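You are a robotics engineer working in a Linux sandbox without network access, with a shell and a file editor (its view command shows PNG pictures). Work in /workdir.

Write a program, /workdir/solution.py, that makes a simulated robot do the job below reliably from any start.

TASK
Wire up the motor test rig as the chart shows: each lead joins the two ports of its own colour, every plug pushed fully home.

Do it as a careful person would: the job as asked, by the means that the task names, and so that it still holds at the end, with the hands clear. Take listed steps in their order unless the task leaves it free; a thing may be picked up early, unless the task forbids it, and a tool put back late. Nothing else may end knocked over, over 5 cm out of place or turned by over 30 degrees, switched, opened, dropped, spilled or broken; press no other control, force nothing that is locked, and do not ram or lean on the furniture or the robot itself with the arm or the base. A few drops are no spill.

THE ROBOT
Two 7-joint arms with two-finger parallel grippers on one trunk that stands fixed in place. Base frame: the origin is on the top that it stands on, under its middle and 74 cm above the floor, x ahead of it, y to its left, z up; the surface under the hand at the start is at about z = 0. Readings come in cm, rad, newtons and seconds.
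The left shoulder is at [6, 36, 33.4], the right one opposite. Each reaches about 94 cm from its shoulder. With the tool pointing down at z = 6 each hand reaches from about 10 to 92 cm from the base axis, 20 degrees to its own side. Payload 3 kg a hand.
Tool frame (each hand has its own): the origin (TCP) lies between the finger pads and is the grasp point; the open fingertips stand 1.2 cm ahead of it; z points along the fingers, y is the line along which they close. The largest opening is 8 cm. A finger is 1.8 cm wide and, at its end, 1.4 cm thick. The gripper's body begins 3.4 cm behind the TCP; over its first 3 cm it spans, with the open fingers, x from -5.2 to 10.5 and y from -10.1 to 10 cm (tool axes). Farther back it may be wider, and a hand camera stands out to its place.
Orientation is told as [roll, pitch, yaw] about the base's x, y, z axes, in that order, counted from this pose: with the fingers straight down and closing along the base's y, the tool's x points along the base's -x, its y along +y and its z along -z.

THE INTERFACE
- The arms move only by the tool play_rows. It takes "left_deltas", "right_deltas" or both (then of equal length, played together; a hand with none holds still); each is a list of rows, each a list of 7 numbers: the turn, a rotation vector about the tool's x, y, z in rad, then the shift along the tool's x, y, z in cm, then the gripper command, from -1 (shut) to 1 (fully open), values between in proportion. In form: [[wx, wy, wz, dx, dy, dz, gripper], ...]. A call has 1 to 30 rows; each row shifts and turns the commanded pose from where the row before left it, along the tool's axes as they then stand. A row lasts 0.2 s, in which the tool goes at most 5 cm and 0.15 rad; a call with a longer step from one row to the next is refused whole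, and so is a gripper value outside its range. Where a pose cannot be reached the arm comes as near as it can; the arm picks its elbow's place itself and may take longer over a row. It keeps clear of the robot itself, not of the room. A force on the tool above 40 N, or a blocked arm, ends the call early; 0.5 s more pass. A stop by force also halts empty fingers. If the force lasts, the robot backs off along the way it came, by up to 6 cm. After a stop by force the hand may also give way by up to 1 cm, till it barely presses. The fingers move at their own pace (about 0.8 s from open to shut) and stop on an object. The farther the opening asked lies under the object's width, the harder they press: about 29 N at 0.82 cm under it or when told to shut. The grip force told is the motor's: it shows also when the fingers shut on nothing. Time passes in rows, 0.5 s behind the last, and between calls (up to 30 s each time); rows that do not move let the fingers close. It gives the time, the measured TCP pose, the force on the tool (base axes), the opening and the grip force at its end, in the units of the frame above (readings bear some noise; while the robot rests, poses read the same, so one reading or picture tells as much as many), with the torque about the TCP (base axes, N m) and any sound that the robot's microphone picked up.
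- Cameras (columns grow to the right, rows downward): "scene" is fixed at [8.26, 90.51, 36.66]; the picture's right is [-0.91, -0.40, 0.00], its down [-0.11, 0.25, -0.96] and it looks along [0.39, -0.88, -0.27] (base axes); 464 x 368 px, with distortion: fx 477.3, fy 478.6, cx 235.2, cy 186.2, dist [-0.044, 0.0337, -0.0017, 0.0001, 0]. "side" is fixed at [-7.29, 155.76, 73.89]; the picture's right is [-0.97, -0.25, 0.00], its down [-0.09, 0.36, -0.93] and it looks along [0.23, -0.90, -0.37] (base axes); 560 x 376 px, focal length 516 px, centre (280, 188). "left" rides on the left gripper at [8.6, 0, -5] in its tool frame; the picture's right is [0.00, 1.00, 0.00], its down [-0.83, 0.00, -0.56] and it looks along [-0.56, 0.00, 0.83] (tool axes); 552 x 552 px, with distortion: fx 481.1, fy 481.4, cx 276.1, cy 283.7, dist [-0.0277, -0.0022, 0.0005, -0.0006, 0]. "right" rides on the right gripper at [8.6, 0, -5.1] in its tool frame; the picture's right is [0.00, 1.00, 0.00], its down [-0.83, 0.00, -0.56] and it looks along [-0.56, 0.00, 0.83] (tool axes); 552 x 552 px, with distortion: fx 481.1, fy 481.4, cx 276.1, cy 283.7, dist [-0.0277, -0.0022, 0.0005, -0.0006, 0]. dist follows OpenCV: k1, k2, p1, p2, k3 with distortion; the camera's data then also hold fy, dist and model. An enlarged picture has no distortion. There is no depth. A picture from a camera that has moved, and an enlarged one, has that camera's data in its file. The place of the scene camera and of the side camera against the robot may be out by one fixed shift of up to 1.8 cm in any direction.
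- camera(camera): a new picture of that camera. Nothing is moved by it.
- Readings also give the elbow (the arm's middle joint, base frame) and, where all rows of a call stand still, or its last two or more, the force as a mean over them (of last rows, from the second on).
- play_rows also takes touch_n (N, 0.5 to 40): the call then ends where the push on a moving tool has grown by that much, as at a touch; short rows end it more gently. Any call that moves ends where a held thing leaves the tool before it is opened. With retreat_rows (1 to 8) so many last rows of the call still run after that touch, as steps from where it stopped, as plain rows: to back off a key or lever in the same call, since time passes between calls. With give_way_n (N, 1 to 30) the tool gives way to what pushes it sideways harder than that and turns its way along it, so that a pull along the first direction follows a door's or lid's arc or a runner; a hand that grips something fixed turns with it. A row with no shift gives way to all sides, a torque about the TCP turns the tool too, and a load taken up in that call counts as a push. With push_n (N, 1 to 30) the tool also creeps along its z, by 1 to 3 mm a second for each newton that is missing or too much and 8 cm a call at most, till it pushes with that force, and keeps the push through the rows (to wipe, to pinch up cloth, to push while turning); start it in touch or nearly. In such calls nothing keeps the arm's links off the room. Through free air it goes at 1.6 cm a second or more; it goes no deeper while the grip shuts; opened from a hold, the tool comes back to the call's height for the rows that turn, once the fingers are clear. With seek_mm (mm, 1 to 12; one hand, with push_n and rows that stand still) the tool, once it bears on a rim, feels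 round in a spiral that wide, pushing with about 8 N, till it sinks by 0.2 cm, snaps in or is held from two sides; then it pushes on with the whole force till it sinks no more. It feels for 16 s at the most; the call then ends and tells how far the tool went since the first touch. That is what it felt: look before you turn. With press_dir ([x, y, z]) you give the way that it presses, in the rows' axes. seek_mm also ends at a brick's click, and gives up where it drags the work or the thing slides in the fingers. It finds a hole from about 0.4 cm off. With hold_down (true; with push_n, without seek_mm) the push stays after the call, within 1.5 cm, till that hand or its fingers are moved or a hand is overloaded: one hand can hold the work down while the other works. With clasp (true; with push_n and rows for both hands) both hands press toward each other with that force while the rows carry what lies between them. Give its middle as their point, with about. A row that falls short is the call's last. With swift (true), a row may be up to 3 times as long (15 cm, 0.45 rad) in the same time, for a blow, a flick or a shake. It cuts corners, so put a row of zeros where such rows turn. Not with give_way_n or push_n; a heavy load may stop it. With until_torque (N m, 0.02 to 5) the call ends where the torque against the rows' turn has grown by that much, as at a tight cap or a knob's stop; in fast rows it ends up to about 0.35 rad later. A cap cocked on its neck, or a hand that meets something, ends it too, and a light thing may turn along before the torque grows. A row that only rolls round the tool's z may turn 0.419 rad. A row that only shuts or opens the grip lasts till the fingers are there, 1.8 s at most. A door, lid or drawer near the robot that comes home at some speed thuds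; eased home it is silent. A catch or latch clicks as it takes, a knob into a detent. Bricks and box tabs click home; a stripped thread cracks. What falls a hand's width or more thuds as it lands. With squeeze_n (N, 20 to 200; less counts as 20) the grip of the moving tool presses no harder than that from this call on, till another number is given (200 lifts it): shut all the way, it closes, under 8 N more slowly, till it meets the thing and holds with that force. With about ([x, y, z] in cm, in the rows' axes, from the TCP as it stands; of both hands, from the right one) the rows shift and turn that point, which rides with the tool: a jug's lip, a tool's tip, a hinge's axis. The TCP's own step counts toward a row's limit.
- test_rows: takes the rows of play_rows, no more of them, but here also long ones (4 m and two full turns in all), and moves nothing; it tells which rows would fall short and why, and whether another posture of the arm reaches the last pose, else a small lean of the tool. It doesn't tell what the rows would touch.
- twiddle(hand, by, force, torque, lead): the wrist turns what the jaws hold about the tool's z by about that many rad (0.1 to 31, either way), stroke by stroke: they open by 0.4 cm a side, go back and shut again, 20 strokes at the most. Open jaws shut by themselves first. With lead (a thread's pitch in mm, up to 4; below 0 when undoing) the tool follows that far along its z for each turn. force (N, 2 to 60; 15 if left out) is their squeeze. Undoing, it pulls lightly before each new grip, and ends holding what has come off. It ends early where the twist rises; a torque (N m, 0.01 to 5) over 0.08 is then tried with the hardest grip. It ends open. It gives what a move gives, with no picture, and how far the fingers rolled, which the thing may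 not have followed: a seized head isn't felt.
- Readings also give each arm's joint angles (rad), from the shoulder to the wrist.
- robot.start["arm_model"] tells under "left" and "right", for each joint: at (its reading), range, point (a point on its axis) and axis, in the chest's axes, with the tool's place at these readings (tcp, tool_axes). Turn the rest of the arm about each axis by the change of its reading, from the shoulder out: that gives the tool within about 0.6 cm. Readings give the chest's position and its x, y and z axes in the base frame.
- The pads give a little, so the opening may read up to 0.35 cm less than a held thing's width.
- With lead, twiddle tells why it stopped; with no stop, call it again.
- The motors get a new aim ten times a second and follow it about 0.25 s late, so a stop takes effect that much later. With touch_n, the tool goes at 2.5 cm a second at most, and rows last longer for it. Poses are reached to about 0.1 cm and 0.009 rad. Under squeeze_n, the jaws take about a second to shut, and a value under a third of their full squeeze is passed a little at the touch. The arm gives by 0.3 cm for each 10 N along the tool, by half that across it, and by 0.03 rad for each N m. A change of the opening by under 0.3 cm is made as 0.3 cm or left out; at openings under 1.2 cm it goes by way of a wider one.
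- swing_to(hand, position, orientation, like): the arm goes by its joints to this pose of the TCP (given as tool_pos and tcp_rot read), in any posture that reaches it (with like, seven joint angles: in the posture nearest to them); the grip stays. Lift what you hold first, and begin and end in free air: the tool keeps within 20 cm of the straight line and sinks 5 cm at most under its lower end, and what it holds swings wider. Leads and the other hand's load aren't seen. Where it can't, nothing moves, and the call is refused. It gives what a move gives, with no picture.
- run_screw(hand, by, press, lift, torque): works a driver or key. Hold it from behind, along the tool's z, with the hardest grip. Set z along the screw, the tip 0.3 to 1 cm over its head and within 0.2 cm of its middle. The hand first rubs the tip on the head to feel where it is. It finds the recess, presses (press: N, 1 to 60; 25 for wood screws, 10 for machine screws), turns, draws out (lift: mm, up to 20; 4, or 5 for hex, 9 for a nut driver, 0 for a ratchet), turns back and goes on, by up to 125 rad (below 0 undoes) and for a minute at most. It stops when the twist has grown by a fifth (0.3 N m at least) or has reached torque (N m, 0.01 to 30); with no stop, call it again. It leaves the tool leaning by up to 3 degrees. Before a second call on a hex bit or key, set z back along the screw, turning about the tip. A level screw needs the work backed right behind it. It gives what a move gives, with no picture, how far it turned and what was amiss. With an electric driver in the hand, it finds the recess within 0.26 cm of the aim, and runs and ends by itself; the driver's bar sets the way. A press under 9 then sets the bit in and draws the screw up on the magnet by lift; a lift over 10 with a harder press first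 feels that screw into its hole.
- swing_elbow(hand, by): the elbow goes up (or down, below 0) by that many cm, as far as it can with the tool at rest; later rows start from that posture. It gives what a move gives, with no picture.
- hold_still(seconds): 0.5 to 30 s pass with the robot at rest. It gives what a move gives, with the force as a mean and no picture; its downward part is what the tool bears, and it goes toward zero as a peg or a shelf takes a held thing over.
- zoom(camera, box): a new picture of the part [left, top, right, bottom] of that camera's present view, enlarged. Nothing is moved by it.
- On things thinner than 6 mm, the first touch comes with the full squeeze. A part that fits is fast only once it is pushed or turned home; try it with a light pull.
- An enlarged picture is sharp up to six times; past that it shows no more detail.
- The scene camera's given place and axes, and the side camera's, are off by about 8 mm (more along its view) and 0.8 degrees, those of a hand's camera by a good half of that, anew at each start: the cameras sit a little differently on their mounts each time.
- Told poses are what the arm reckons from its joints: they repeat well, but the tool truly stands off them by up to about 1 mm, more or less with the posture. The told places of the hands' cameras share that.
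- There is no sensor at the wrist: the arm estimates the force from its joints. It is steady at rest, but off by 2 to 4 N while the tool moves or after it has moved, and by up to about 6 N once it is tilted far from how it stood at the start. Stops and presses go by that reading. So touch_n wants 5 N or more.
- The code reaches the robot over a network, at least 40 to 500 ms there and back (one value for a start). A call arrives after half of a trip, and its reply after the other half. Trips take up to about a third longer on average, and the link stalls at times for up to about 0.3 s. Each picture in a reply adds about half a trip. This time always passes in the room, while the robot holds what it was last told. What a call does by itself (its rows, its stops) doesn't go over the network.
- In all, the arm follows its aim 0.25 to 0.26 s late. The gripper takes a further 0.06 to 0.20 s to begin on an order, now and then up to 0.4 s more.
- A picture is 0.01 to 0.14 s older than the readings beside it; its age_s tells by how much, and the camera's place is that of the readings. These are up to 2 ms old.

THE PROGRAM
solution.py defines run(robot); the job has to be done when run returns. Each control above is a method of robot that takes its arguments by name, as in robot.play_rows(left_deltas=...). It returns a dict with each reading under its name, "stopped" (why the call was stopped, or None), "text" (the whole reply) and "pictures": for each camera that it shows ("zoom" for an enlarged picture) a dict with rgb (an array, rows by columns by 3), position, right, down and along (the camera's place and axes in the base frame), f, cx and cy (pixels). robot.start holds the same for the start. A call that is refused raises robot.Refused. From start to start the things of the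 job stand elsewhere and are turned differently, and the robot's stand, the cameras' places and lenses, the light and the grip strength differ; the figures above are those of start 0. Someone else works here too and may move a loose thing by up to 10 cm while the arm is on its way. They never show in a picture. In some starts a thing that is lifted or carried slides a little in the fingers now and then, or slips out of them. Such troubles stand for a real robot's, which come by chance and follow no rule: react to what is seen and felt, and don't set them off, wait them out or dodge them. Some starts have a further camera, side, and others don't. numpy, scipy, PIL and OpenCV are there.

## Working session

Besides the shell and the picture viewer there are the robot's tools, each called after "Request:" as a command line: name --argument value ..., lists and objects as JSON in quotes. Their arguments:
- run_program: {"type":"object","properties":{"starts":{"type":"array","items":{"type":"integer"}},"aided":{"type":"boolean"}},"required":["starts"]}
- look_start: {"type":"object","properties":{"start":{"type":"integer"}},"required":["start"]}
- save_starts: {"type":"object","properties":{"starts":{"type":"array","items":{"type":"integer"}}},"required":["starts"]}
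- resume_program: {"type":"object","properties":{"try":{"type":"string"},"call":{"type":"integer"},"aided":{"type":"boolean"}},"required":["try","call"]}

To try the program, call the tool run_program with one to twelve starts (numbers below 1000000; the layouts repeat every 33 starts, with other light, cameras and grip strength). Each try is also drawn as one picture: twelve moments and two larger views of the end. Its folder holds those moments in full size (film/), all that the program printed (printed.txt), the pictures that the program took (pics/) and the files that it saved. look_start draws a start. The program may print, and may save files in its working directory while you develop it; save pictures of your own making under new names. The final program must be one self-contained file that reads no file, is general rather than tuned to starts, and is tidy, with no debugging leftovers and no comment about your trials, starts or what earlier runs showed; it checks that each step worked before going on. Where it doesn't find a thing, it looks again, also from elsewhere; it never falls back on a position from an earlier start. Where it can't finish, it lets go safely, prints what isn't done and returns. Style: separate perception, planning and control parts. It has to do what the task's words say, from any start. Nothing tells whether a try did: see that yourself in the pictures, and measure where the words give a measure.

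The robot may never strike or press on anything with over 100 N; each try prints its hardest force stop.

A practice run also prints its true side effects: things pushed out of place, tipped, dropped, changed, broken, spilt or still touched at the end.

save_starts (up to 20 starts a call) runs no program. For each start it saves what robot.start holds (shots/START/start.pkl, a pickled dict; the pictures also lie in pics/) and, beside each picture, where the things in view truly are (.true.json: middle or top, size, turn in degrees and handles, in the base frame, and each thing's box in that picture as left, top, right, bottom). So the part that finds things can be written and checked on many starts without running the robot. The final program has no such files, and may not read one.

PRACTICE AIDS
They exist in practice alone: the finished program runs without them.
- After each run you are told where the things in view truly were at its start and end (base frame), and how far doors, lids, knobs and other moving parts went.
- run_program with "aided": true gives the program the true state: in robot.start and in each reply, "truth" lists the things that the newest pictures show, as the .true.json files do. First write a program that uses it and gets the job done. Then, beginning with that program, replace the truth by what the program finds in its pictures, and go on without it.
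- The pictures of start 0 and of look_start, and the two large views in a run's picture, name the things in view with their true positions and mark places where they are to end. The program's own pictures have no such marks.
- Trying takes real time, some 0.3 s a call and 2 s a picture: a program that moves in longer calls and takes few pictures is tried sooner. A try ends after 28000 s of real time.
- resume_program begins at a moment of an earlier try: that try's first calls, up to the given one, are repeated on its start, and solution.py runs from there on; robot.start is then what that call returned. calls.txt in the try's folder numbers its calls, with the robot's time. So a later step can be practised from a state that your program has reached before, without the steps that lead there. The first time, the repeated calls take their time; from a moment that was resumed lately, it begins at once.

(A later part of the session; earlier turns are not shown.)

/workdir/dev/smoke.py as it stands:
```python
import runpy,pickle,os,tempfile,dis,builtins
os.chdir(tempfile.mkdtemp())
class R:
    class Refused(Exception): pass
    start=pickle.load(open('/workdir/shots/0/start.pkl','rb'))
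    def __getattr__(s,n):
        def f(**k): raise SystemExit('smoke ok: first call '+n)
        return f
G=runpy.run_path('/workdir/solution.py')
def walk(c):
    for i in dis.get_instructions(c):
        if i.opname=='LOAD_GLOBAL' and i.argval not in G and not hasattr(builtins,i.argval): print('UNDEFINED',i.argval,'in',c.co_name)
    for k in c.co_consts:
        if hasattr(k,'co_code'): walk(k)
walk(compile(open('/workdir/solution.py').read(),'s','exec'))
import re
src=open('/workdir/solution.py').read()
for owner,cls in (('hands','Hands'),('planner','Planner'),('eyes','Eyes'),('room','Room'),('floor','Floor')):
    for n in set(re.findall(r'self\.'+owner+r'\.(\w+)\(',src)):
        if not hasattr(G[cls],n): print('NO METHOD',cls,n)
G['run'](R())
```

```bash
cd /workdir && cat src/e_arm.py src/f_room.py
```

```text
# =============================================================================
# Planning: the arms, the room, and ways through it
# =============================================================================

def finger_balls(opening):
    """The fingers as balls (x, y, z, radius) in the tool frame."""
    y = opening / 2
    return np.array([ball for s in (-1, 1) for ball in (
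        *[(x, s * (y + d), 0.85, 0.36) for x in (-0.56, 0.56) for d in (0.35, 1.05)],
        (0, s * (y + 0.8), -0.3, 0.95), (0, s * (y + 1.3), -2.2, 1.3))])


FINGER_BALLS = len(finger_balls(0))
PALM_BALLS = np.array([*[(x, y, -4.2, 0.8) for x in (-1.25, 1.25) for y in np.linspace(-9.4, 9.4, 11)],
                       *[(0, y, -7.2, 3.1) for y in np.linspace(-7.2, 7.2, 7)],
                       *[(x, y, -9.0, 1.0) for x in (-1.6, 1.6) for y in (-9.3, 9.3)],
                       *[(-4.4, y, z, 0.85) for y in (-1.2, 1.2) for z in (-6.3, -8.5)],
                       (9.0, 0, -5.7, 1.8), (7.0, 0, -7.6, 0.8), (5.5, 0, -9.0, 0.8),
                       (0, 6.5, -13.5, 2.8), (0, 0, -13.0, 4.8), (0, 0, -18.0, 5.0), (0, 0, -23.5, 5.5)])


def hand_balls(opening):
    return np.vstack([finger_balls(opening), PALM_BALLS])


def ball_gap(centres, radii, other_centres, other_radii, fingers=True):
    """The least gap between the balls of two hands or arms, with or without that between their fingers."""
    squares = ((centres ** 2).sum(-1)[:, :, None] + (other_centres ** 2).sum(-1)[:, None]
               - 2 * centres @ other_centres.swapaxes(1, 2))
    gaps = np.sqrt(np.maximum(squares, 0)) - radii[:, None] - other_radii
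    if not fingers:
        gaps[:, :FINGER_BALLS, :FINGER_BALLS] = np.inf
    return gaps.min((1, 2))


class Arm:
    """Kinematics of one arm, for many postures at once."""

    def __init__(self, start, hand):
        model = start["arm_model"][hand]
        chest = make_pose(start["chest position"], np.array(start["chest axes"]).T)
        self.side = 1 if hand == "left" else -1
        self.at = np.array(model["at"])
        self.points = apply(chest, model["point"])
        self.axes = unit(np.array(model["axis"]) @ chest[:3, :3].T)
        self.tool = chest @ make_pose(model["tcp"], Rotation.from_matrix(np.array(model["tool_axes"]).T).as_matrix())
        self.low, self.high = np.array(model["range"]).T
        self.skew = np.array([np.cross(np.eye(3), axis) for axis in self.axes])

    def frames(self, joints):
        """The tool's poses, and a point on each joint's axis with that axis."""
        change = (joints - self.at)[..., None, None]
        turns = np.eye(3) + np.sin(change) * self.skew + (1 - np.cos(change)) * (self.skew @ self.skew)
        axes, shift = np.tile(np.eye(3), (len(joints), 1, 1)), np.zeros((len(joints), 3))
        points, lines = [], []
        for i in range(7):
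            points.append(axes @ self.points[i] + shift)
            lines.append(axes @ self.axes[i])
            axes = axes @ turns[:, i]
            shift = points[-1] - axes @ self.points[i]
        poses = np.tile(np.eye(4), (len(joints), 1, 1))
        poses[:, :3, :3], poses[:, :3, 3] = axes @ self.tool[:3, :3], axes @ self.tool[:3, 3] + shift
        return poses, np.stack(points, 1), np.stack(lines, 1)

    def poses(self, joints):
        return self.frames(joints)[0]

    def margins(self, joints):
        return np.minimum(joints - self.low, self.high - joints)

    def step(self, joints, goals, ease=0.0, damping=1e-4, turning=1.0):
        """One least-squares step toward the goals; ease moves the elbow toward a restful posture."""
        poses, points, lines = self.frames(joints)
        jacobian = np.concatenate([np.cross(lines, poses[:, None, :3, 3] - points) / 100, turning * lines], 2)
        spin = Rotation.from_matrix(goals[..., :3, :3] @ poses[:, :3, :3].transpose(0, 2, 1)).as_rotvec()
        error = np.concatenate([(goals[..., :3, 3] - poses[:, :3, 3]) / 100, turning * spin], 1)
        wish = np.maximum(0.55 - (joints - self.low), 0) - np.maximum(0.55 - (self.high - joints), 0)
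        wish[:, 2] -= 0.12 * joints[:, 2]
        elbow = points[:, 3]
        outward = self.side * np.cross(lines[:, :3], elbow[:, None] - points[:, :3])[..., 1]
        wish[:, :3] += 0.003 * outward * (np.clip(self.side * elbow[:, 1:2], 20, 36) - self.side * elbow[:, 1:2])
        wish *= ease
        need = error - (wish[:, None] @ jacobian)[:, 0]
        gram = jacobian.transpose(0, 2, 1) @ jacobian + damping * np.eye(6)
        move = wish + (jacobian @ np.linalg.solve(gram, need[..., None]))[..., 0]
        return joints + move / np.maximum(1, np.abs(move).max(1, keepdims=True) / 0.6), length(error)

    def follow(self, joints, goals):
        """The postures that the arm takes by itself on a short way to the goals."""
        for _ in range(4):
            joints, error = self.step(joints, goals)
        return joints, error < 3e-3

    def strain(self, joints):
        """How awkward postures are; infinite where they will not do."""
        margins = self.margins(joints)
        elbow = self.frames(joints)[1][:, 3]
        cost = (np.maximum(1 - margins / 0.5, 0) ** 2).sum(1) + 0.2 * joints[:, 2] ** 2
        fit = (margins > [0.2, 0.2, 0.2, 0.07, 0.25, 0.27, 0.27]).all(1)
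        return np.where(fit & (elbow[:, 2] > 42) & (np.abs(elbow[:, 1] * self.side - 26) < 13), cost, np.inf)

    def postures(self, goals, near=None, pull=0.15):
        """The best posture for each goal, and its cost: its strain, and pull for each rad away from near."""
        seeds = np.array([[0.5, 0.2, 0, 2.3, a, 0.8, b] for a in (-1.6, 0, 1.6) for b in (-2.8, -0.8, 1.2)])
        joints, targets = np.tile(seeds, (len(goals), 1)), np.repeat(goals, len(seeds), 0)
        for i in range(26):
            joints, error = self.step(joints, targets, ease=0.7 * (i < 22), damping=2e-3 if i < 18 else 1e-4)
            joints = np.clip(joints, self.low, self.high)
        cost = np.where(error < 2e-3, self.strain(joints), np.inf).reshape(len(goals), -1)
        joints = joints.reshape(len(goals), -1, 7)
        if near is not None:
            cost = cost + pull * length(joints - near[..., None, :])
        return joints[np.arange(len(goals)), cost.argmin(1)], cost.min(1)

    def balls(self, joints, opening):
        """Centres and radii of balls that fill the arm, the hand first."""
        poses, points, lines = self.frames(joints)
        hand = hand_balls(opening)
        shoulder, upper, elbow, wrist = (points[:, i] for i in (0, 2, 3, 4))
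        along, across = -self.side * lines[:, 4], lines[:, 5]
        links = [(wrist, 5.5), (wrist + 8 * across, 5.5), (wrist - 9 * along + 8 * across, 4.0),
                 (wrist - 17 * along + 6 * across, 4.5), (wrist - 25 * along + across, 6.0),
                 (wrist - 33 * along, 6.5), (elbow - 5 * lines[:, 3], 6.5), (elbow + 5 * lines[:, 3], 6.5),
                 (0.25 * shoulder + 0.75 * upper, 7.0)]
        centres = np.concatenate([apply(poses, hand[:, :3]), np.stack([c for c, _ in links], 1)], 1)
        return centres, np.r_[hand[:, 3], [r for _, r in links]]
class Room:
    """What stands around the hands. Distances have each thing's safety margin taken off."""

    def __init__(self):
        self.rig = None
        self.chart = None
        self.seated = {}        # the ports that hold a plug: the direction in which its cable leaves
        self.pairs = []         # the pairs of ports that a lead is to join

    def chart_distance(self, points):
        if self.chart is None:
            x, side, z = points[..., 0] - 45, -np.inf, points[..., 2]
        else:
            x, y, z = np.moveaxis(apply(inverse(self.chart), points), -1, 0)
            side = np.abs(y) - CHART_WIDTH / 2
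        face = z * np.sin(CHART_LEAN) - x * np.cos(CHART_LEAN)
        outside = np.stack(np.broadcast_arrays(face, side, z - CHART_HEIGHT), -1)
        return length(np.maximum(outside, 0)) + np.minimum(outside.max(-1), 0) - 1.0

    def rig_distance(self, points):
        if self.rig is None:
            return points[..., 2] - 6
        local = apply(inverse(self.rig), points)
        distances = [box_distance(local, *box) for box in [RIG_PLATE] + RIG_PARTS]
        distances += [box_distance(local, port, port + 3.0 * UP) - 0.6 for port in PORT_PLACES[list(self.seated)]]
        return np.min(distances, 0)

    def port(self, index):
        return apply(self.rig, PORT_PLACES[index])

    def loop_distance(self, points):
        """The distance from where the plugged leads may stand; they yield, but are best kept away from."""
        distances = [np.full(points.shape[:-1], 99.0)]
        for ports in (ports for ports in self.pairs if set(ports) <= set(self.seated)):
            corners = np.array([self.port(port) + far * self.seated[port] for port in ports for far in (0, 6)])
            distances.append(box_distance(points, corners.min(0), corners.max(0) + 5 * UP) - 2)
        return np.min(distances, 0)

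    @staticmethod
    def fixed_distance(points):
        """The table, the robot's stand and the bounds of the work space."""
        x, y, z = np.moveaxis(points, -1, 0)
        mirrored = np.stack([x, np.abs(y), z], -1)
        return np.min([z, y + 53, 74 - x,
                       box_distance(points, (-20, -2, 0), (2, 2, 12)) - 3.8,
                       box_distance(points, (-30, 0, 0), (-3, 0, 100)) - 5.5,
                       box_distance(mirrored, (-5, 36, 0), (6, 36, 8)) - 10.5,
                       box_distance(mirrored, (6, 36, 0), (6, 36, 30)) - 10.1,
                       length(mirrored - (6, 36, 33)) - 14.0,
                       box_distance(points, (14, 41, 0), (80, 80, 3.5)),
                       box_distance(points, (14, 52, 0), (80, 80, 14)),
                       box_distance(points, (47, 41, 0), (80, 80, 27))], 0)

    def distance(self, points):
        return np.min([self.fixed_distance(points), self.chart_distance(points), self.rig_distance(points)], 0)

    def floor_height(self, points):
        """The height of the table or of the rig's plate under the points."""
        return RIG_PLATE[1][2] * (box_distance(apply(inverse(self.rig), points) * (1, 1, 0), *RIG_PLATE) < 0.02)

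    def in_sight(self, points, eye):
        """Whether nothing stands on the points or between them and the eye."""
        rays = unit(eye - points)
        return np.min([self.distance(points + d * rays) for d in np.arange(0, 5, 0.7)], 0) > -0.1


class Load:
    """A plug in a hand. Its lead either hangs free or ends in a port, the anchor."""

    HANG = 25.0
    TETHER = CABLE_LENGTH - 4.5

    def __init__(self, shape, hold, anchor=None, curl=np.zeros(3), outlet=0):
        self.shape, self.hold, self.anchor = shape, hold, anchor
        self.curl = curl        # the side to which the cable tends, in the tool's axes
        self.outlet = outlet    # the sign of the tool's x where the cable comes out from between the fingers

    def leeway(self, room, poses):
        """How far the hand may still go before the plug strikes, the cable pulls, or its free end catches."""
        tip, end = np.moveaxis(self.shape.points(poses @ self.hold, 0, self.shape.end), 1, 0)
        rows = [room.distance(tip) - 2, room.loop_distance(tip)]
        if self.anchor is not None:
            return rows + [self.TETHER - length(end - self.anchor - 3.3 * UP)]
        foot = end - 21 * UP
        return rows + [end[:, 2] - self.HANG,
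                       np.min([room.rig_distance(foot), room.loop_distance(foot), room.chart_distance(foot)], 0) - 3]


class Router:
    """Checks postures against the room and the other arm, and finds ways between them."""

    ROOMY = 1.5

    def __init__(self, start, room):
        self.arms = {hand: Arm(start, hand) for hand in HANDS}
        self.room = room
        self.random = np.random.default_rng(0)

    def room_clearance(self, hand, joints, opening, fingers=True):
        centres, radii = self.arms[hand].balls(joints, opening)
        return (self.room.distance(centres) - radii)[:, 0 if fingers else FINGER_BALLS:-1].min(1)

    @staticmethod
    def hand_clearance(distance, poses, opening):
        balls = hand_balls(opening)
        return (distance(apply(poses, balls[:, :3])) - balls[:, 3]).min(-1)

    def arm_clearance(self, hand, joints, opening, partner_joints, partner_opening, fingers=True):
        return ball_gap(*self.arms[hand].balls(joints, opening),
                        *self.arms[other(hand)].balls(partner_joints, partner_opening), fingers)

    def route(self, hand, state, goal, load=None):
        """Postures on a free way from the arm's state to the goal posture, or None.

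        state gives each hand's (joints, opening)."""
        arm = self.arms[hand]
        (start, opening), (partner, partner_opening) = state[hand], state[other(hand)]

        def measures(joints):
            poses, points, _ = arm.frames(joints)
            return np.array([self.room_clearance(hand, joints, opening) - self.ROOMY,
                             self.arm_clearance(hand, joints, opening, partner[None], partner_opening) - 2.5,
                             10 * (arm.margins(joints).min(1) - 0.12),
                             points[:, 3, 1] * arm.side - 12,
                             self.hand_clearance(self.room.loop_distance, poses, opening),
                             *(load.leeway(self.room, poses) if load else ())])

        floor = np.minimum(measures(np.array([start, goal])).min(1) - 0.15, 0)

        def faults(joints, spare=0.0):
            return length(np.maximum(floor[:, None] + spare - measures(joints), 0).T)

        ways = [joint_line(start, goal)]
        while faults(ways[-1][::4]).any() or faults(ways[-1]).any():
            if len(ways) == 40:
                ways.sort(key=lambda way: faults(way[::3]).sum())
                eased = (way for trial in ways[:4] if (way := self.eased(trial, faults)) is not None)
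                return next((self.corners(arm, way, faults) for way in eased), None)
            ways.append(self.trial_way(arm, start, goal, min(len(ways) / 20, 1.0)))
        return self.corners(arm, ways[-1], faults)

    @staticmethod
    def eased(way, faults):
        """The way bent, step by step, till it has no faults; or None."""
        share = np.linspace(0, 1, len(way))
        spare = np.tile(1.2 * np.sqrt(share * (1 - share)), 8)
        for round_ in range(30):
            probes = way + 0.01 * np.eye(8, 7, -1)[:, None]
            levels = faults(probes.reshape(-1, 7), spare).reshape(8, -1)
            slopes = (levels[1:] - levels[0]).T / 0.01
            moves = -slopes * (levels[0] / ((slopes ** 2).sum(1) + 9))[:, None]
            blend = np.exp(-((share[:, None] - share) / (0.1 + 0.1 * (round_ % 2))) ** 2) * (levels[0] + 0.01)
            moves = blend @ moves / blend.sum(1, keepdims=True) * np.minimum(8 * share * (1 - share), 1)[:, None]
            way = way + moves / max(1, np.abs(moves).max() / 0.15)
            way[1:-1] = (way[:-2] + 6 * way[1:-1] + way[2:]) / 8
            run = np.r_[0, np.cumsum(length(np.diff(way, axis=0)))]
            way = np.column_stack([np.interp(share * run[-1], run, joint) for joint in way.T])
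            if not faults(way).any():
                return way
        return None

    def trial_way(self, arm, start, goal, spread):
        """A way on which the tool keeps to a straight line but for a random bulge."""
        joints = joint_line(start, goal)
        share = np.linspace(0, 1, len(joints))[:, None]
        bulge = np.sin(np.pi * share) ** self.random.uniform(0.6, 1)
        ends = arm.poses(np.array([start, goal]))[:, :3, 3]
        detour = self.random.normal((-3, 3 * arm.side, 5), 7) * spread * self.random.uniform()
        places = ends[0] + share * (ends[1] - ends[0]) + bulge * detour
        inner = (joints + bulge * self.random.normal(0, 0.5 * spread, 7))[1:-1]
        for _ in range(4):
            goals = arm.poses(inner)
            goals[:, :3, 3] = places[1:-1]
            inner = arm.step(inner, goals, turning=0.15)[0]
        return np.vstack([start, inner, goal])

    @staticmethod
    def corners(arm, way, faults):
        """As few postures of the way as keep each swing between them short and free."""
        corners, at = [], 0
        while at < len(way) - 1:
            to = len(way) - 1
            while to > at + 1:
                if np.abs(way[to] - way[at]).max() < 1.3:
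                    line = joint_line(way[at], way[to])
                    heights = arm.poses(line)[:, 2, 3]
                    if heights.min() > min(heights[0], heights[-1]) - 3 and not faults(line).any():
                        break
                to = at + max(1, (to - at) * 4 // 5)
            corners.append(way[to])
            at = to
        return corners


def joint_line(start, goal):
    return np.linspace(start, goal, int(np.clip(np.abs(goal - start).max() / 0.04, 12, 70)))
```

```bash
cd /workdir && sed -n 1,300p src/g_plans.py
```

```text
CAMERA = make_pose((8.6, 0, -5), np.column_stack([(0, 1, 0), unit((-0.83, 0, -0.56)), unit((-0.56, 0, 0.83))]))
STRAIGHT_DOWN = 34 * DEG        # the tool's pitch at which its camera looks straight down
HOVER = 5.0
ELBOW_ROOM = 35.0               # an upright tool cannot come nearer to its own shoulder
PICK_OPENING, PINCH_OPENING, TAKE_OPENING, RELEASE_OPENING = 2.0, 3.2, 4.0, 1.7
ROLLS = np.arange(-180, 180, 15) * DEG
GRIP_DEPTHS = (1.3, 0.72, 0.4)
TWIST_STEP = 7 * DEG
SLIDING = 0.5                   # how far a plug may slide in the fingers as it is pushed home
FRONT_GRIP = 0.7                # how much of a plug's body lies between the pads that pick it up

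# How far out from the port and how high over its seat the hand goes to lay the free plug down.
LAYING_WAY = ((21, 18), (17, 14), (9, 8), (0, HOVER))
BEARINGS = np.array([flat(angle) for angle in np.arange(0, 360, 10) * DEG])

# An errand brings a plug to a port. Either the lead's other plug is home at the anchor, or layings has
# each hand's cost of laying it down at each bearing from the port. curls has that of each bearing for the cable.
Errand = namedtuple("Errand", "shape port anchor_port anchor layings curls")
Pick = namedtuple("Pick", "cost hand way pose hover")
Insertion = namedtuple("Insertion", "cost roll pose hover")
Meeting = namedtuple("Meeting", "cost giving roll hover curl outlet")


def cheapest(costs, count):
    """The indices of the lowest finite costs."""
    order = np.argsort(costs)[:count]
    return order[np.isfinite(costs[order])]


def viewing_pose(target, distance, yaw, pitch):
    pose = tool_pose((0, 0, 0), yaw, pitch)
    camera = pose @ CAMERA
    return shifted(pose, target - distance * camera[:3, 2] - camera[:3, 3])


def rest_pose(side):
    return tool_pose((37, side * 37, 44), -side * 90 * DEG)


def slanted_poses(side, random, count=50000):
    """Random turns of a tool that points down and toward the other arm."""
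    angles = random.uniform((0, 110 * DEG, -np.pi), (np.pi, 165 * DEG, np.pi), (count, 3)) * (-side, 1, 1)
    poses = np.tile(np.eye(4), (count, 1, 1))
    poses[:, :3, :3] = Rotation.from_euler("ZYZ", angles).as_matrix()
    return poses


def inline_hold(shape, depth):
    """A plug that points along the fingers, which reach so deep over its body."""
    return make_pose((0, 0, FINGERTIP + shape.shoulder - depth))


def hand_links(hold, grip):
    """For each roll, where the taker is in the giver's frame as a plug passes from the hold to the grip,
    and the least gap between the hands as the one comes and the other goes."""
    links = hold @ np.array([turn("z", roll) for roll in ROLLS]) @ inverse(grip)
    giver, taker = hand_balls(PICK_OPENING), hand_balls(TAKE_OPENING)
    stages = [backed(links, back) for back in (0, 2, 4)] + [shifted(links, back * UP) for back in (1.5, 3, HOVER)]
    return links, np.min([ball_gap(giver[None, :, :3], giver[:, 3], apply(stage, taker[:, :3]), taker[:, 3], False)
                          for stage in stages], 0)


def bearing_of(directions):
    """The index of the bearing that is nearest to each direction."""
    return (directions @ BEARINGS.T).argmax(-1)


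def turning_cost(anchor):
    """The cost of each rad that an arm turns with a lead in its hand."""
    return 0.2 if anchor is None else 0.6


def laying_costs(layings, curl):
    """The cost of each bearing for the free plug if the cable tends to this side."""
    return layings + 4 * np.arccos(np.clip(BEARINGS @ unit(curl * (1, 1, 0)), -1, 1)) ** 2


class SlotSearch:
    """Where to try next for a slot that should take a blade at the mouth's pose, but may lie a little off."""

    def __init__(self, mouth):
        self.mouth = mouth
        steps = np.arange(-0.48, 0.49, 0.04)
        self.offsets = np.array(list(itertools.product(steps, steps, np.arange(-15, 16, 3) * DEG)))
        self.chances = (1 + ((self.offsets / (0.12, 0.12, 4 * DEG)) ** 2).sum(1) / 5) ** -4

    def best(self):
        x, y, twist = self.offsets[self.chances.argmax()]
        return self.mouth @ make_pose((x, y, 0)) @ turn("z", twist)

    def rule_out(self, plug):
        for pose in (plug, self.best()):
            tried = inverse(self.mouth) @ pose
            misses = (self.offsets - (*tried[:2, 3], np.arctan2(tried[1, 0], tried[0, 0]))) / (0.09, 0.08, 7 * DEG)
            self.chances *= 1 - (0.9 if pose is plug else 0.3) * np.exp(-(misses ** 2).sum(1) ** 2)


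class Planner(Router):
    """Chooses grasps, meetings of the hands, and ways to the ports."""

    def __init__(self, start, room, floor):
        super().__init__(start, room)
        self.floor = floor
        self.mishaps = np.zeros((0, 3))
        self.laid = np.zeros((len(PORTS), len(BEARINGS)))       # the cost of laying a lead as it was laid before
        self.gripped = 0 * self.laid                            # and that of taking a plug as it was tried before
        self.slants = {hand: slanted_poses(arm.side, self.random) for hand, arm in self.arms.items()}
        self.rests = {hand: arm.postures(rest_pose(arm.side)[None])[0][0] for hand, arm in self.arms.items()}

    def note_mishap(self, place):
        self.mishaps = np.vstack([self.mishaps, place])

    def note_laying(self, port, out):
        self.laid[port] += 3 * np.maximum(BEARINGS @ out, 0) ** 8

    def note_grip(self, port, across):
        self.gripped[port] += 5 * (BEARINGS @ across) ** 4

    @contextlib.contextmanager
    def venture(self, place):
        """Note the place if what is done there fails."""
        try:
            yield
        except Trouble:
            self.note_mishap(place)
            raise

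    def dislike(self, places):
        """The cost of trying again where a step has failed."""
        gaps = length((places[..., None, :] - self.mishaps)[..., :2])
        return 3 * np.maximum(1 - gaps / 4, 0).sum(-1)

    def crampedness(self, hand, places, allowance=0):
        """By how much the places lie too near the hand's shoulder."""
        return np.maximum(ELBOW_ROOM - allowance - length((places - self.arms[hand].points[0])[..., :2]), 0)

    def approaches(self, hand, poses, opening, back=0.0, near=None, pull=0.15):
        """For each pose: the posture there, the posture drawn back from it, and their cost."""
        arm = self.arms[hand]
        joints, cost = arm.postures(poses, near, pull)
        hover, reached = arm.follow(joints, backed(poses, back))
        room = np.minimum(self.room_clearance(hand, joints, opening, False), self.room_clearance(hand, hover, opening))
        cost = cost + arm.strain(hover) + 0.3 * np.maximum(2 - room, 0)
        return joints, hover, np.where(reached & (room > 0.3), cost, np.inf)

    def clear_of_partner(self, hand, joints, opening, partner=None):
        partner = self.rests[other(hand)] if partner is None else partner
        return self.arm_clearance(hand, joints, opening, partner[None], 8) > 2.5

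    def follows(self, hand, joints, poses):
        """The postures in which the arm passes through the poses, as far as it freely can."""
        arm, postures = self.arms[hand], [joints]
        for pose in poses:
            joints, reached = arm.follow(postures[-1][None], pose)
            if not reached[0] or arm.margins(joints).min() < min(0.2, arm.margins(postures[0]).min() - 0.02):
                break
            postures.append(joints[0])
        postures = np.array(postures)
        free = (self.room_clearance(hand, postures, 1, False) > 0.3) & self.clear_of_partner(hand, postures, 1)
        return postures[1:][np.cumprod(free[1:]) > 0]

    def lift(self, hand, joints, pose, load, toward=np.zeros(3)):
        """Where to lift a plug to from the pose: the share of the wanted way that the arm can go,
        the tool's pose there, and its posture."""
        end = apply(pose @ load.hold, (0, 0, -load.shape.end))
        if load.anchor is None:
            way = toward + max(Load.HANG + 0.5 - end[2], 0) * UP
        else:
            way = 3 * unit(load.anchor - end) * (1, 1, 0) + max(9 - end[2], 0) * UP
        first = shifted(pose, min(way[2], 3) * UP)
        best = (0, first, joints)
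        for aside in [np.zeros(3)] + [r * length(way) * flat(a * DEG) for r in (0.2, 0.4) for a in range(0, 360, 45)]:
            poses = [first, *straight(first, shifted(pose, way + aside), 2.5)]
            postures = self.follows(hand, joints, poses)
            share = len(postures) / len(poses) - 0.01 * length(aside)
            if share > best[0]:
                best = (share, poses[len(postures) - 1], postures[-1])
            if len(postures) == len(poses):
                break
        return best

    def withdrawal(self, hand, joints, pose, outlet):
        """The opening and the poses with which fingers that have just left a plug get clear of all cables.

        A cable may lie on the top of a pad, so they open wide and step back from the outlet before they rise."""
        for opening, aside in itertools.product((5.5, 3.5, RELEASE_OPENING), (3, 1.5, 0)):
            corner = pose @ make_pose((-outlet * aside, 0, 0))
            way = chained([pose, corner, backed(corner, 9)], 1.1)
            reach = len(self.follows(hand, joints, way))
            if reach > len(way) - 4 and self.finger_clearance(way, opening).min() > 0.1:
                break
        return opening, way[:max(reach, 4)]

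    def retreat(self, hand, state):
        """The tool's pose a few cm back or up from where it is, where the arm has the most room."""
        (joints, opening), partner = state[hand], state[other(hand)]
        arm = self.arms[hand]
        pose = arm.poses(joints[None])[0]
        poses = np.array([shifted(backed(pose, back), up * UP) for back, up in ((4, 0), (3, 3), (0, 4), (0, 0))])
        postures, reached = arm.follow(np.tile(joints, (len(poses), 1)), poses)
        room = np.minimum(self.room_clearance(hand, postures, opening),
                          self.arm_clearance(hand, postures, opening, partner[0][None], partner[1]))
        room[-1] = min(room[-1], 0.5)
        return poses[np.argmax(np.where(reached & (arm.margins(postures).min(1) > 0.05), room, -np.inf))]

    def headroom(self, pose, load):
        """How far the hand and its plug can go straight down."""
        drops = np.arange(0, pose[2, 3], 0.5)
        room = self.load_clearance(np.array([shifted(pose, -drop * UP) for drop in drops]), load, 6)
        return drops[max(np.cumprod(room > 0.5).sum() - 1, 0)]

    def load_clearance(self, poses, load, opening=1.1):
        return np.minimum(self.hand_clearance(self.room.distance, poses, opening),
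                          self.room.distance((poses @ load.hold)[:, :3, 3]))

    def finger_clearance(self, poses, opening):
        balls = finger_balls(opening)
        return (self.room.distance(apply(poses, balls[:, :3])) - balls[:, 3]).min(-1)

    # --- picking up --------------------------------------------------------------------------------

    def lowered(self, pose, opening, bites, play):
        """The tool over a thing at the pose's place, with some play left to the room and the fingertips
        past that place by the greater of the bites, or at least by the lesser; or None."""
        poses = np.array([backed(pose, FINGERTIP - past) for past in np.arange(*bites, -0.04)])
        free = np.minimum(self.finger_clearance(poses, opening), self.finger_clearance(poses, 1.1)) > play
        return poses[free.argmax()] if free.any() else None

    def front_grasp(self, shape, plug, flip, lean, bank, play=0.1):
        """The tool's pose that has the pads on the plug's front end. It is square to the plug but for
        the lean, which is over 0 toward the cable, and banks about it to keep a finger over an edge."""
        pitch = -np.cos(flip) * (lean + np.arcsin(plug[2, 2]))
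        place = apply(plug, (0, 0, -shape.pin - FRONT_GRIP / 2))
        pose = tilted(tool_pose(place, np.arctan2(plug[1, 2], plug[0, 2]) + flip, pitch), bank * plug[:3, 2])
        pose = pose @ make_pose((-np.cos(flip) * (PAD - FRONT_GRIP) / 2, 0, 0))
        return self.lowered(pose, PICK_OPENING, (0.6, -0.05), play)

    def clutter(self, tools, opening):
        """The cost of what lies under the open fingers: cables give way, but plugs do not."""
        strip = grid((-1, opening / 2 + 0.05), (1.01, opening / 2 + 1.5), 0.2, FINGERTIP).reshape(-1, 3)
        points = apply(tools, np.vstack([strip, strip * (1, -1, 1)]))
        leads, plugs = (self.floor.sample(points, cover).mean(-1) for cover in self.floor.cover())
        return np.where(plugs < 0.15, 20 * leads + 80 * plugs, np.inf)

    def reachable(self, grasps, opening, back=HOVER):
        """Picks from (cost, way, pose) of grasps, the best first. Places of repeated failures are left out."""
        poses = np.array([pose for *_, pose in grasps]).reshape(-1, 4, 4)
        dislikes = self.dislike(poses[:, :3, 3])
        fit = (dislikes < 4.5) & (self.hand_clearance(self.room.distance, poses, opening) > 0)
        for far in np.arange(0.7, back, 0.7):
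            fit &= self.finger_clearance(backed(poses, far), opening) > 0
        loops = np.maximum(-self.hand_clearance(self.room.loop_distance, poses, opening), 0)
        costs = np.where(fit, dislikes + self.clutter(poses, opening) + 0.4 * loops, np.inf)
        grasps = ranked((cost + more, way, pose) for (cost, way, pose), more in zip(grasps, costs))[:200]
        picks = []
        for hand in HANDS if grasps else ():
            poses = np.array([pose for *_, pose in grasps])
            joints, hover, strain = self.approaches(hand, poses, opening, back)
            strain += 15 * np.maximum(np.abs(joints[:, 0]) - 1.3, 0)
            strain[~self.clear_of_partner(hand, joints, opening)] = np.inf
            picks += [Pick(cost + more, hand, way, pose, posture)
                      for (cost, way, pose), posture, more in zip(grasps, hover, strain)]
        return ranked(picks)

    def picks(self, shape, plug):
        """The grasps by the plug's front end that leave room for the other hand, the best first."""
        grasps = []
        for flip, lean in itertools.product((0, np.pi), np.arange(-12, 19, 6) * DEG):
            options = []
            for bank in np.array((0, -8, 8, -16, 16)) * DEG:
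                pose = self.front_grasp(shape, plug, flip, lean, bank)
                if pose is not None:
                    bite = FINGERTIP - apply(inverse(pose) @ plug, -(shape.pin + FRONT_GRIP / 2) * UP)[2]
                    options.append((12 * max(0.3 - bite, 0) + 3 * (abs(lean) + abs(bank)), (flip, lean, bank), pose))
            for cost, way, pose in ranked(options)[:2]:
                gaps = hand_links(inverse(pose) @ plug, inline_hold(shape, GRIP_DEPTHS[0]))[1]
                if gaps.max() > 0.7:
                    grasps.append((cost + np.mean(gaps < 0.8), way, pose))
        return self.reachable(grasps, PICK_OPENING)

    def on_lead(self, shape, plug):
        """(place, yaw) of spots anywhere on a loose lead, of which this may be a plug."""
        return [(place + self.room.floor_height(place) * UP, yaw) for place, yaw in self.floor.strands(shape.colour)
                if plug is None or length(place - shape.centre(plug)) < 15]

    @staticmethod
    def at_plug(shape, plug):
        """(place, yaw) of spots on and just behind a plug."""
        return [(place, np.arctan2(plug[1, 2], plug[0, 2]))
                for place in shape.points(plug, *np.arange(shape.pin + 0.7, shape.end + 2, 0.7))]

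    def pinches(self, spots):
        """The grasps of a lead at these spots, the best first.

        Jaws that come in askew turn the lead as they shut; jaws that lean take it with their lower corners."""
        grasps = []
        for (place, yaw), flip, skew, lean in itertools.product(spots, (0, np.pi), np.arange(-45, 46, 15) * DEG,
                                                                np.array((0, 15, -15, 30, -30)) * DEG):
            pose = tool_pose(place, yaw + flip + skew, lean) @ make_pose((0.6 * np.sign(lean), 0, 0))
            pose = self.lowered(pose, PINCH_OPENING, (1.6, -0.05 if lean else 0.1), 0.02)
```

```bash
cd /workdir && sed -n 301,600p src/g_plans.py
```

```text
            if pose is not None:
                cramped = max(8 - self.room.distance(backed(pose, 8)[:3, 3]), 0)
                grasps.append((2 * abs(skew) + 5 * abs(lean) + 0.2 * cramped, None, pose))
        return self.reachable(grasps, PINCH_OPENING, 3)

    def useful_picks(self, errand, plug, curl):
        """The grasps from which the plug can be brought to its port, the best first."""
        picks, tried = [], set()
        takers = {hand: self.takers_grip(other(hand), errand) for hand in HANDS}
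        for pick in self.picks(errand.shape, plug):
            if (pick.hand, pick.way[0]) not in tried and takers[pick.hand]:
                tried.add((pick.hand, pick.way[0]))
                load = Load(errand.shape, inverse(pick.pose) @ plug, errand.anchor, curl @ pick.pose[:3, :3])
                share, _, joints = self.lift(pick.hand, pick.hover, pick.pose, load)
                for meeting in self.meetings(pick.hand, joints, load, errand, *takers[pick.hand], tries=30)[:1]:
                    picks.append(pick._replace(cost=pick.cost + 6 * (1 - share) + meeting.cost))
        return ranked(picks)

    # --- plugging in -------------------------------------------------------------------------------

    def errand(self, shape, port, anchor_port):
        """The cable should keep off the open ports, and tend to where the lead's other plug is to be."""
        place, anchor = self.room.port(port), None if anchor_port is None else self.room.port(anchor_port)
        roots = np.array([place] if anchor is None else [place, (place + anchor) / 2])
        cables = (roots[:, None, None] + np.arange(2, 8)[:, None, None] * BEARINGS).reshape(-1, len(BEARINGS), 3)
        curls = sum(np.maximum(1 - length((cables - self.room.port(index))[..., :2]).min(0) / 3, 0)
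                    for index in range(len(PORTS)) if index != port and index not in self.room.seated)
        if anchor is not None:
            curls = curls + np.maximum(BEARINGS @ unit(place - anchor), 0)
            return Errand(shape, port, anchor_port, anchor, None, dict.fromkeys(HANDS, curls))
        costs, starts = self.layings(shape, port), place + LAYING_WAY[0][0] * BEARINGS
        layings = {hand: costs + 1.5 * self.crampedness(hand, starts, 5) for hand in HANDS}
        curls = {hand: curls + [laying_costs(layings[hand], curl).min() for curl in BEARINGS] for hand in HANDS}
        return Errand(shape, port, None, None, layings, curls)

    def insertions(self, hand, errand, hold, rolls, near=None, curl=None, play=-0.15):
        """The ways to push a held plug home that leave the fingers so much play, the best first."""
        seat = seated_pose(self.room.rig, errand.port, errand.shape)
        poses = np.array([seat @ turn("z", roll) @ inverse(hold) for roll in rolls])
        fingers = self.finger_clearance(poses, RELEASE_OPENING)
        rolls, poses, fingers = (np.array(column)[fingers > play] for column in (rolls, poses, fingers))
        if not len(poses):
            return []
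        joints, hover, cost = self.approaches(hand, poses, RELEASE_OPENING, HOVER, near, turning_cost(errand.anchor))
        cost[~self.clear_of_partner(hand, joints, RELEASE_OPENING)] = np.inf
        pushed = self.finger_clearance(shifted(poses, -SLIDING * UP), 1.1)
        cost += np.maximum(0.5 - fingers, 0) + 20 * np.maximum(0.1 - fingers, 0) + 10 * np.maximum(-pushed, 0)
        if curl is not None:
            cost += errand.curls[hand][bearing_of(poses[:, :3, :3] @ curl)]
            cost += self.winding(hand, near, hover, curl, errand)
        return ranked(map(Insertion, cost, rolls, poses, hover))

    def winding(self, hand, starts, goals, curls, errand):
        """The cost of winding a cable that leads to the anchor round the fingers, on each way between postures."""
        if errand.anchor is None:
            return 0.0
        ways = np.linspace(starts + 0 * goals, goals, 16)
        anchors = apply(inverse(self.arms[hand].poses(ways.reshape(-1, 7))), errand.anchor + 3 * UP)
        angles = np.angle((anchors @ (1, 1j, 0)).reshape(len(ways), -1) / (curls @ (1, 1j, 0)))
        excess = np.maximum(np.abs(np.unwrap(angles, axis=0)[-1]) - 100 * DEG, 0)
        return 1.5 * excess + 2 * np.maximum(excess - 1, 0) ** 2

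    def takers_grip(self, hand, errand):
        """The deepest grip that leaves the hand a fair choice of ways to bring the plug home, and those ways."""
        options = []
        for shallowness, depth in enumerate(GRIP_DEPTHS):
            grip = inline_hold(errand.shape, depth)
            insertions = self.insertions(hand, errand, grip, ROLLS, play=0.2)
            if insertions:
                options.append((shallowness ** 2 - np.sqrt(len(insertions)), grip, insertions))
        return ranked(options)[0][1:] if options else None

    def entries(self, errand, load, tool, favoured):
        """Ways to bring a plug over its port, each as shifts from the tool's pose at the seat.

        They come straight down and, to push away a cable that may lie there, from the side by turns."""
        shape, mouth = errand.shape, self.room.port(errand.port) + 2 * UP
        last = (shape.pin + 0.4) * UP

        def free(shifts):
            poses = np.array([shifted(tool, by) for by in shifts])
            plug = self.room.distance(shape.points(poses @ load.hold, 0, shape.pin + 0.3, shape.shoulder - 0.5))
            return ((plug > (0.1, 0.7, 0.7)).all()
                    and (self.hand_clearance(self.room.distance, poses, 2 * shape.radius) > 0.2).all())

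        options = []
        for side in BEARINGS[::3]:
            for rise, past in itertools.product((0, 0.3, 0.8, 1.7), (1.2, 0.6, 0)):
                low = (shape.pin + 0.14 + rise) * UP
                if free(low + np.arange(-past, 3.1, 0.3)[:, None] * side):
                    cost = 1.5 * rise - past - side @ favoured - 0.4 * min(self.room.loop_distance(mouth + 3 * side), 2)
                    options.append((cost, side, [3 * side + HOVER * UP, 3 * side + low, low - past * side, low, last]))
                    break
        while True:
            yield [last]
            if options:
                (_, tried, shifts), *rest = ranked(options)
                options = [(cost + 3 * max(side @ tried, 0) ** 2, side, more) for cost, side, more in rest]
                yield shifts

    def twisting(self, hand, joints, tool, tip):
        """Small turns, in the tool's axes, that twist an upright plug to and fro as far as there is room."""
        pivot, reaches = make_pose(apply(tool, tip)), []
        for step in (TWIST_STEP, -TWIST_STEP):
            poses = np.array([pivot @ turn("z", count * step) @ inverse(pivot) @ tool for count in range(4)])
            room = self.hand_clearance(self.room.distance, poses, 1.1)
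            poses = poses[np.cumprod(room > min(room[0] - 0.1, 0.1)) > 0]
            reaches.append(max(len(self.follows(hand, joints, poses[1:])), 1))
        return np.outer(np.repeat((1, -1, 1), (reaches[0], sum(reaches), reaches[1])), TWIST_STEP * tool[2, :3])

    def standing_grasps(self, shape, port):
        """(cost, hand, grip, insertion) of the ways to take a plug in its port, the best first."""
        errand, options, cable = Errand(shape, port, *[None] * 4), [], self.room.seated.pop(port)
        for hand in HANDS:
            grip, insertions = self.takers_grip(hand, errand) or (None, ())
            options += [(way.cost + 4 * abs(way.pose[:3, 1] @ cable) + self.gripped[port, bearing_of(way.pose[:3, 1])],
                         hand, grip, way) for way in insertions]
        self.room.seated[port] = cable
        return ranked(options)

    # --- handing over ------------------------------------------------------------------------------

    def meetings(self, giver, joints, load, errand, grip, insertions, tries=80):
        """The ways to pass a plug on from the giver in this posture, the best first.

        The taker comes along the plug from behind, with the cable hanging out between its fingers."""
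        taker, pull = other(giver), turning_cost(load.anchor)
        now = self.arms[giver].poses(joints[None])[0]
        cost, gives, takes, rolls, cables = self.meeting_poses(giver, load, grip, (now @ load.hold)[:3, 3])
        outlets = np.sign(np.sum(takes[:, :3, 0] * cables, 1))
        curls = ((gives[:, :3, :3] @ load.curl)[:, None] @ takes[:, :3, :3])[:, 0]
        curls = unit(curls + 0.4 * outlets[:, None] * (1, 0, 0))
        onward = np.array([np.where(np.abs(np.sin(rolls - way.roll)) * load.shape.keyed < 0.01, way.cost, np.inf)
                           + errand.curls[taker][bearing_of(curls @ way.pose[:3, :3].T)]
                           + pull * angle_between(takes, way.pose) for way in insertions])
        cost += (outlets > 0) * (4 if load.shape.keyed else 2)          # there the cable may hang before the camera
        guess = cost + onward.min(0) + pull * angle_between(gives, now)
        best = cheapest(guess, 20 * tries)
        for poses, opening in ((gives[best], PICK_OPENING), (takes[best], TAKE_OPENING)):
            room = self.hand_clearance(self.room.distance, poses, opening)
            loops = self.hand_clearance(self.room.loop_distance, poses, opening)
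            for column in (cost, guess):
                column[best] += np.where(room > 0.5, 0.3 * np.maximum(2 - room, 0) + 0.25 * np.maximum(-loops, 0), np.inf)
        best = best[cheapest(guess[best] + self.random.uniform(0, 1, len(best)), tries)]
        if not len(best):
            return []
        ways = [insertions[i] for i in onward[:, best].argmin(0)]
        giving, _, giving_cost = self.approaches(giver, gives[best], PICK_OPENING, HOVER, joints, pull)
        goals = np.array([way.hover for way in ways])
        taking, hover, taking_cost = self.approaches(taker, takes[best], TAKE_OPENING, HOVER, goals, pull)
        taking_cost += self.winding(taker, taking, goals, curls[best], errand)
        giving_cost += self.winding(giver, joints, giving, -load.hold[:3, 2], errand)
        cost = cost[best] + giving_cost + taking_cost + [
            way.cost + errand.curls[taker][bearing_of(way.pose[:3, :3] @ curl)] for way, curl in zip(ways, curls[best])]
        cost[self.arm_clearance(taker, taking, TAKE_OPENING, giving, PICK_OPENING, False) < 0.3] = np.inf
        return ranked(map(Meeting, cost, giving, rolls[best], hover, curls[best], outlets[best]))

    def meeting_poses(self, giver, load, grip, near):
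        """Random meetings in which the hands form a V: their cost, the giver's and the taker's poses,
        the taker's roll about the plug, and which way the cable hangs."""
        side = self.arms[giver].side
        links, gaps = hand_links(load.hold, grip)
        choice = self.random.choice(np.flatnonzero(gaps >= min(gaps.max(), 0.8)), len(self.slants[giver]))
        gives = self.slants[giver]
        pointing = (gives[:, :3, :3] @ links[choice, :3, 2:3])[..., 0]
        fit = (pointing[:, 2] < -0.3) & (side * pointing[:, 1] > -0.1) & (gaps[choice] > 0.4)
        gives, choice = gives[fit], choice[fit]
        plugs = gives @ load.hold
        cost, ends, cables = self.meeting_places(load, plugs[:, :3, 2], near)
        gives = shifted(gives, ends - apply(plugs, (0, 0, -load.shape.end)))
        takes = gives @ links[choice]
        askew = np.abs(np.sum(unit(np.cross(plugs[:, :3, 2], cables)) * takes[:, :3, 0], 1))
        cost += 2 * askew + side * (gives[:, 1, 2] - takes[:, 1, 2]) + 0.6 * np.maximum(2 - gaps[choice], 0)
        fit = np.isfinite(cost) & (askew < 0.6)
        return cost[fit], gives[fit], takes[fit], ROLLS[choice[fit]], cables[fit]

    def meeting_places(self, load, axes, near):
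        """Random places for the ends of plugs that point along the axes: their cost, the places,
        and which way the cable hangs."""
        if load.anchor is None:
            ends = self.random.uniform((18, -28, Load.HANG), (42, 28, Load.HANG + 4), axes.shape)
            cables = np.tile(-UP, (len(axes), 1))
            cost = 0.4 * np.maximum(7 - self.room.rig_distance(ends * (1, 1, 0)), 0)
        else:
            ends = load.anchor + self.random.uniform((-14, -14, 6), (14, 14, 17), axes.shape)
            cables = unit(unit(load.anchor + 3 * UP - ends) - 0.5 * UP)
            span = length(ends - 2 * axes - load.anchor - 5 * UP)
            cost = np.where(span < 14, 0.15 * np.abs(span - 11), np.inf)
        doubling = np.maximum(np.sum(axes * cables, 1) - 0.45, 0) + np.maximum(-axes[:, 2] - 0.55, 0)
        return cost + 0.08 * length(ends - near) + 5 * doubling, ends, cables

    # --- laying the free end down ------------------------------------------------------------------

    def awkwardness(self, colour, places, yaws):
        """How hard a plug would be to take that lay at each place and pointed along its yaw."""
        heights = self.room.floor_height(places)
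        tools = np.array([tool_pose(place + 1.5 * flat(yaw) + (height + 1.9) * UP, yaw)
                          for place, yaw, height in zip(places, yaws, heights)])
        rooms = [self.hand_clearance(self.room.distance, tools @ turn("z", flip), PICK_OPENING) for flip in (0, np.pi)]
        return (8 * (np.max(rooms, 0) < 0.3) + 1 * (np.min(rooms, 0) < 0.3) + 2 * heights + self.dislike(places)
                + 6 * self.floor.sample(places, self.floor.crowding(colour))
                + 0.5 * np.maximum(2 - self.room.loop_distance(places + 3 * UP), 0))

    def layings(self, shape, port):
        """For each bearing from the port, the cost of laying the lead's free plug down there.
        The plug comes to rest some way off that bearing, so the neighbouring ones count too."""
        foot, yaws = self.room.port(port) * (1, 1, 0), np.arctan2(BEARINGS[:, 1], BEARINGS[:, 0])
        costs = np.mean([self.awkwardness(shape.colour, foot + far * BEARINGS, yaws) for far in (9, 11, 13, 15)], 0)
        weights = np.maximum(BEARINGS @ BEARINGS.T - np.cos(45 * DEG), 0)
        track = foot + np.arange(10, 25)[:, None, None] * BEARINGS
        costs = weights @ costs / weights.sum(1) + 2 * self.floor.sample(track, self.floor.crowding(shape.colour)).mean(0)
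        return np.where(self.room.distance(track + 1.5 * UP).min(0) > 0.9, costs + self.laid[port], np.inf)

    def lay_downs(self, hand, errand, insertions, curl):
        """Ways to the port that draw the lead's free plug over a bare patch till it lies there, the best
        first. Each is its first posture, its poses, and the insertion that it leads to."""
        options, tries = [], np.zeros(len(BEARINGS))
        for way in insertions:
            costs = laying_costs(errand.layings[hand], way.pose[:3, :3] @ curl)
            options += [(way.cost + cost - costs.min(), bearing, way) for bearing, cost in enumerate(costs)]
        for _, bearing, way in ranked(options):
            out, tries[bearing] = BEARINGS[bearing], tries[bearing] + 1
            for lean in np.array((0, 20, 40)) * DEG if tries[bearing] < 6 else ():
                poses = [shifted(tilted(way.pose, np.cross(out, UP) * lean * far / 21), far * out + z * UP)
                         for far, z in LAYING_WAY]
                backward = chained(poses[::-1], 4)
                postures = self.follows(hand, way.hover, backward)
                if len(postures) == len(backward):
                    yield postures[-1], poses, way
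                    break

    def bare_patches(self, colour, near):
        """Where a loose lead may be laid: the cost, the place of its held part, and the way it is drawn there."""
        places, yaws = grid((8, -36), (48, 37), 2, 0), np.arange(0, 360, 45) * DEG
        costs = np.mean([self.awkwardness(colour, places.reshape(-1, 3), np.full(places[..., 0].size, yaw))
                         for yaw in yaws[::2]], 0).reshape(places.shape[:2])
        costs = np.float32(costs + 0.3 * np.maximum(18 - places[..., 0], 0))
        patches = []
        for place, yaw in itertools.product(places[1:-1:2, 1:-1:2].reshape(-1, 3), yaws):
            strip = place + apply(turn("z", yaw), grid((-18, -4), (4.1, 4.1), 2, 0).reshape(-1, 3))
            cells = (strip - places[0, 0])[:, 1::-1] / 2
            if (cells >= 0).all() and (cells <= np.array(costs.shape[::-1]) - 1).all():
                patches.append((2 * lookup(costs, cells).mean() + 0.06 * length(place - near), place, flat(yaw)))
        return ranked(patches)

    def patches_around(self, load, near):
        """The same for a plug whose lead is plugged in at its other end."""
        outs = np.tile(BEARINGS, (4, 1))
        places = load.anchor * (1, 1, 0) + np.repeat((10, 12, 14, 16), len(BEARINGS))[:, None] * outs
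        yaws = np.arctan2(outs[:, 1], outs[:, 0])
        costs = np.mean([self.awkwardness(load.shape.colour, places + off, yaws) for off in ring(2.5, 6)], 0)
        free = np.min([self.room.distance(places + far * outs + 1.5 * UP) for far in (-2, 0, 2)], 0) > 0.9
        return ranked(zip(np.where(free, costs + 0.15 * length(places - near), np.inf), places, outs))

    def set_downs(self, hand, joints, load):
        """Ways to put a held lead on the table, the best first: each its first posture and its poses."""
        near = self.arms[hand].poses(joints[None])[0, :3, 3] * (1, 1, 0)
        if load.anchor is None:
            patches, run, drop = self.bare_patches(load.shape.colour, near), 16, Load.HANG
        else:
            patches, run, drop = self.patches_around(load, near), 2, 6
        patches = [(cost + 0.5 * self.crampedness(hand, place - np.outer((0, run), out)).max(), place, out)
                   for cost, place, out in patches]
        for _, place, out in ranked(patches)[:40]:
            height = self.room.floor_height(place) + max(FINGERTIP, load.hold[2, 3]) + 0.5
            poses = np.array([tool_pose(height * UP, yaw) for yaw in np.arange(0, 360, 30) * DEG])
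            poses = shifted(poses, place - load.shape.centre(poses @ load.hold) * (1, 1, 0))
            low, _, cost = self.approaches(hand, poses, 6, HOVER, joints, turning_cost(load.anchor))
            cost -= 2 * (poses @ load.hold)[:, :3, 2] @ out
            for _, posture, pose in ranked(zip(cost, low, poses))[:3]:
                way = [shifted(pose, drop * UP - run * out), shifted(pose, 2 * UP - out), pose]
                backward = chained(way[::-1], 4)
                postures = self.follows(hand, posture, backward)
                if len(postures) == len(backward) and self.load_clearance(chained(way, 0.5), load).min() > 0.2:
                    yield postures[-1], way
                    break
```

```bash
cd /workdir && cat dev/build.py dev/b.sh dev/sub.py; grep -l "EXC" runs/0[6-8]*/printed.txt | head; grep -n "PORTS" dev/*.py | grep -v "len(PORTS)" | cut -c1-160 | head -20; python3 -m pyflakes --version; python3 -m pycodestyle --version; grep -c REFUSED runs/084*/log.txt; grep -h REFUSED runs/0[78]*/log.txt | sed 's/#[0-9]*//' | cut -c1-110 | sort | uniq -c | sort -rn | head
```

```text
import sys,glob
parts=sorted(glob.glob('/workdir/src/*.py'))+sys.argv[1:]
open('/workdir/solution.py','w').write('\n\n\n'.join(open(p).read().strip('\n') for p in parts)+'\n')
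#!/bin/bash
cd /workdir; python3 dev/build.py dev/x_dev.py dev/x_res.py dev/${1:-x_t1}.py; python3 dev/smoke.py 2>&1 | tail -8; python3 -m pyflakes solution.py 2>/dev/null | grep undefined
def sub(f,a,b):
    f='/workdir/src/'+f; s=open(f).read(); assert s.count(a)==1,(f,a[:60],s.count(a)); open(f,'w').write(s.replace(a,b))
def between(f,a,z,b):
    f='/workdir/src/'+f; s=open(f).read(); assert s.count(a)==1,(f,a,s.count(a)); i=s.index(a); j=s.index(z,i+len(a)); open(f,'w').write(s[:i]+b+s[j:])
runs/060_start1/printed.txt
runs/060_start12/printed.txt
runs/060_start14/printed.txt
runs/060_start15/printed.txt
runs/060_start3/printed.txt
runs/060_start4/printed.txt
runs/060_start6/printed.txt
runs/060_start7/printed.txt
runs/062_start3/printed.txt
runs/063_start3/printed.txt
dev/cv.py:13:    for c,p in PORTS: cv2.circle(top,px(p),8,C[c],1)
dev/lays.py:15:    for c,p in PORTS: cv2.circle(im,px(apply(rig,p)),3,C[c],-1)
dev/pv4.py:19:            sh=PlugShape(PORTS[i][0]); p=apply(rig,PORT_PLACES[i])+2*UP
dev/sim.py:26:        outward=np.argsort(-length(PORT_PLACES-(0,3,0))); s.ports={c:[p for p in outward if PORTS[p][0]==c] for c in COLOURS}
dev/t11.py:15:for i in range(12): print(PORTS[i][0],np.linalg.solve(A[i],B[i]))
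dev/t12.py:16:        for (col,pl) in PORTS:
dev/t13.py:8:        if cols!=[c for c,_ in PORTS]: print(k,h,cols)
dev/t32.py:4:    j.room.seated={p:flat(0) for p in seated}; sh=PlugShape(PORTS[port][0]); e=Errand(sh,port,*[None]*4); o=[]
dev/t58.py:13:        sh=PlugShape(PORTS[port][0]); R=np.array([rise1(unpack(z),rigs['left'],port,sh)[:2] for p,z in Z if p==port]); ok=R[:,1]>.4
dev/t59.py:6:        sh=PlugShape(PORTS[port][0]); v=unpack(z); r,fit,pose=rise1(v,rigs['left'],port,sh); n+=1; nan+=np.isnan(r)
dev/t60.py:7:        sh=PlugShape(PORTS[port][0]); v=unpack(z); r,fit,pose=rise1(v,rigs['left'],port,sh)
runs/084_start100/log.txt:0
runs/084_start91/log.txt:0
runs/084_start92/log.txt:1
runs/084_start93/log.txt:2
runs/084_start94/log.txt:0
runs/084_start95/log.txt:6
runs/084_start96/log.txt:3
runs/084_start97/log.txt:0
runs/084_start98/log.txt:1
runs/084_start99/log.txt:0
     99     swing_to REFUSED it found no way there; nothing moved
python3.13: No module named pyflakes
python3.13: No module named pycodestyle
```

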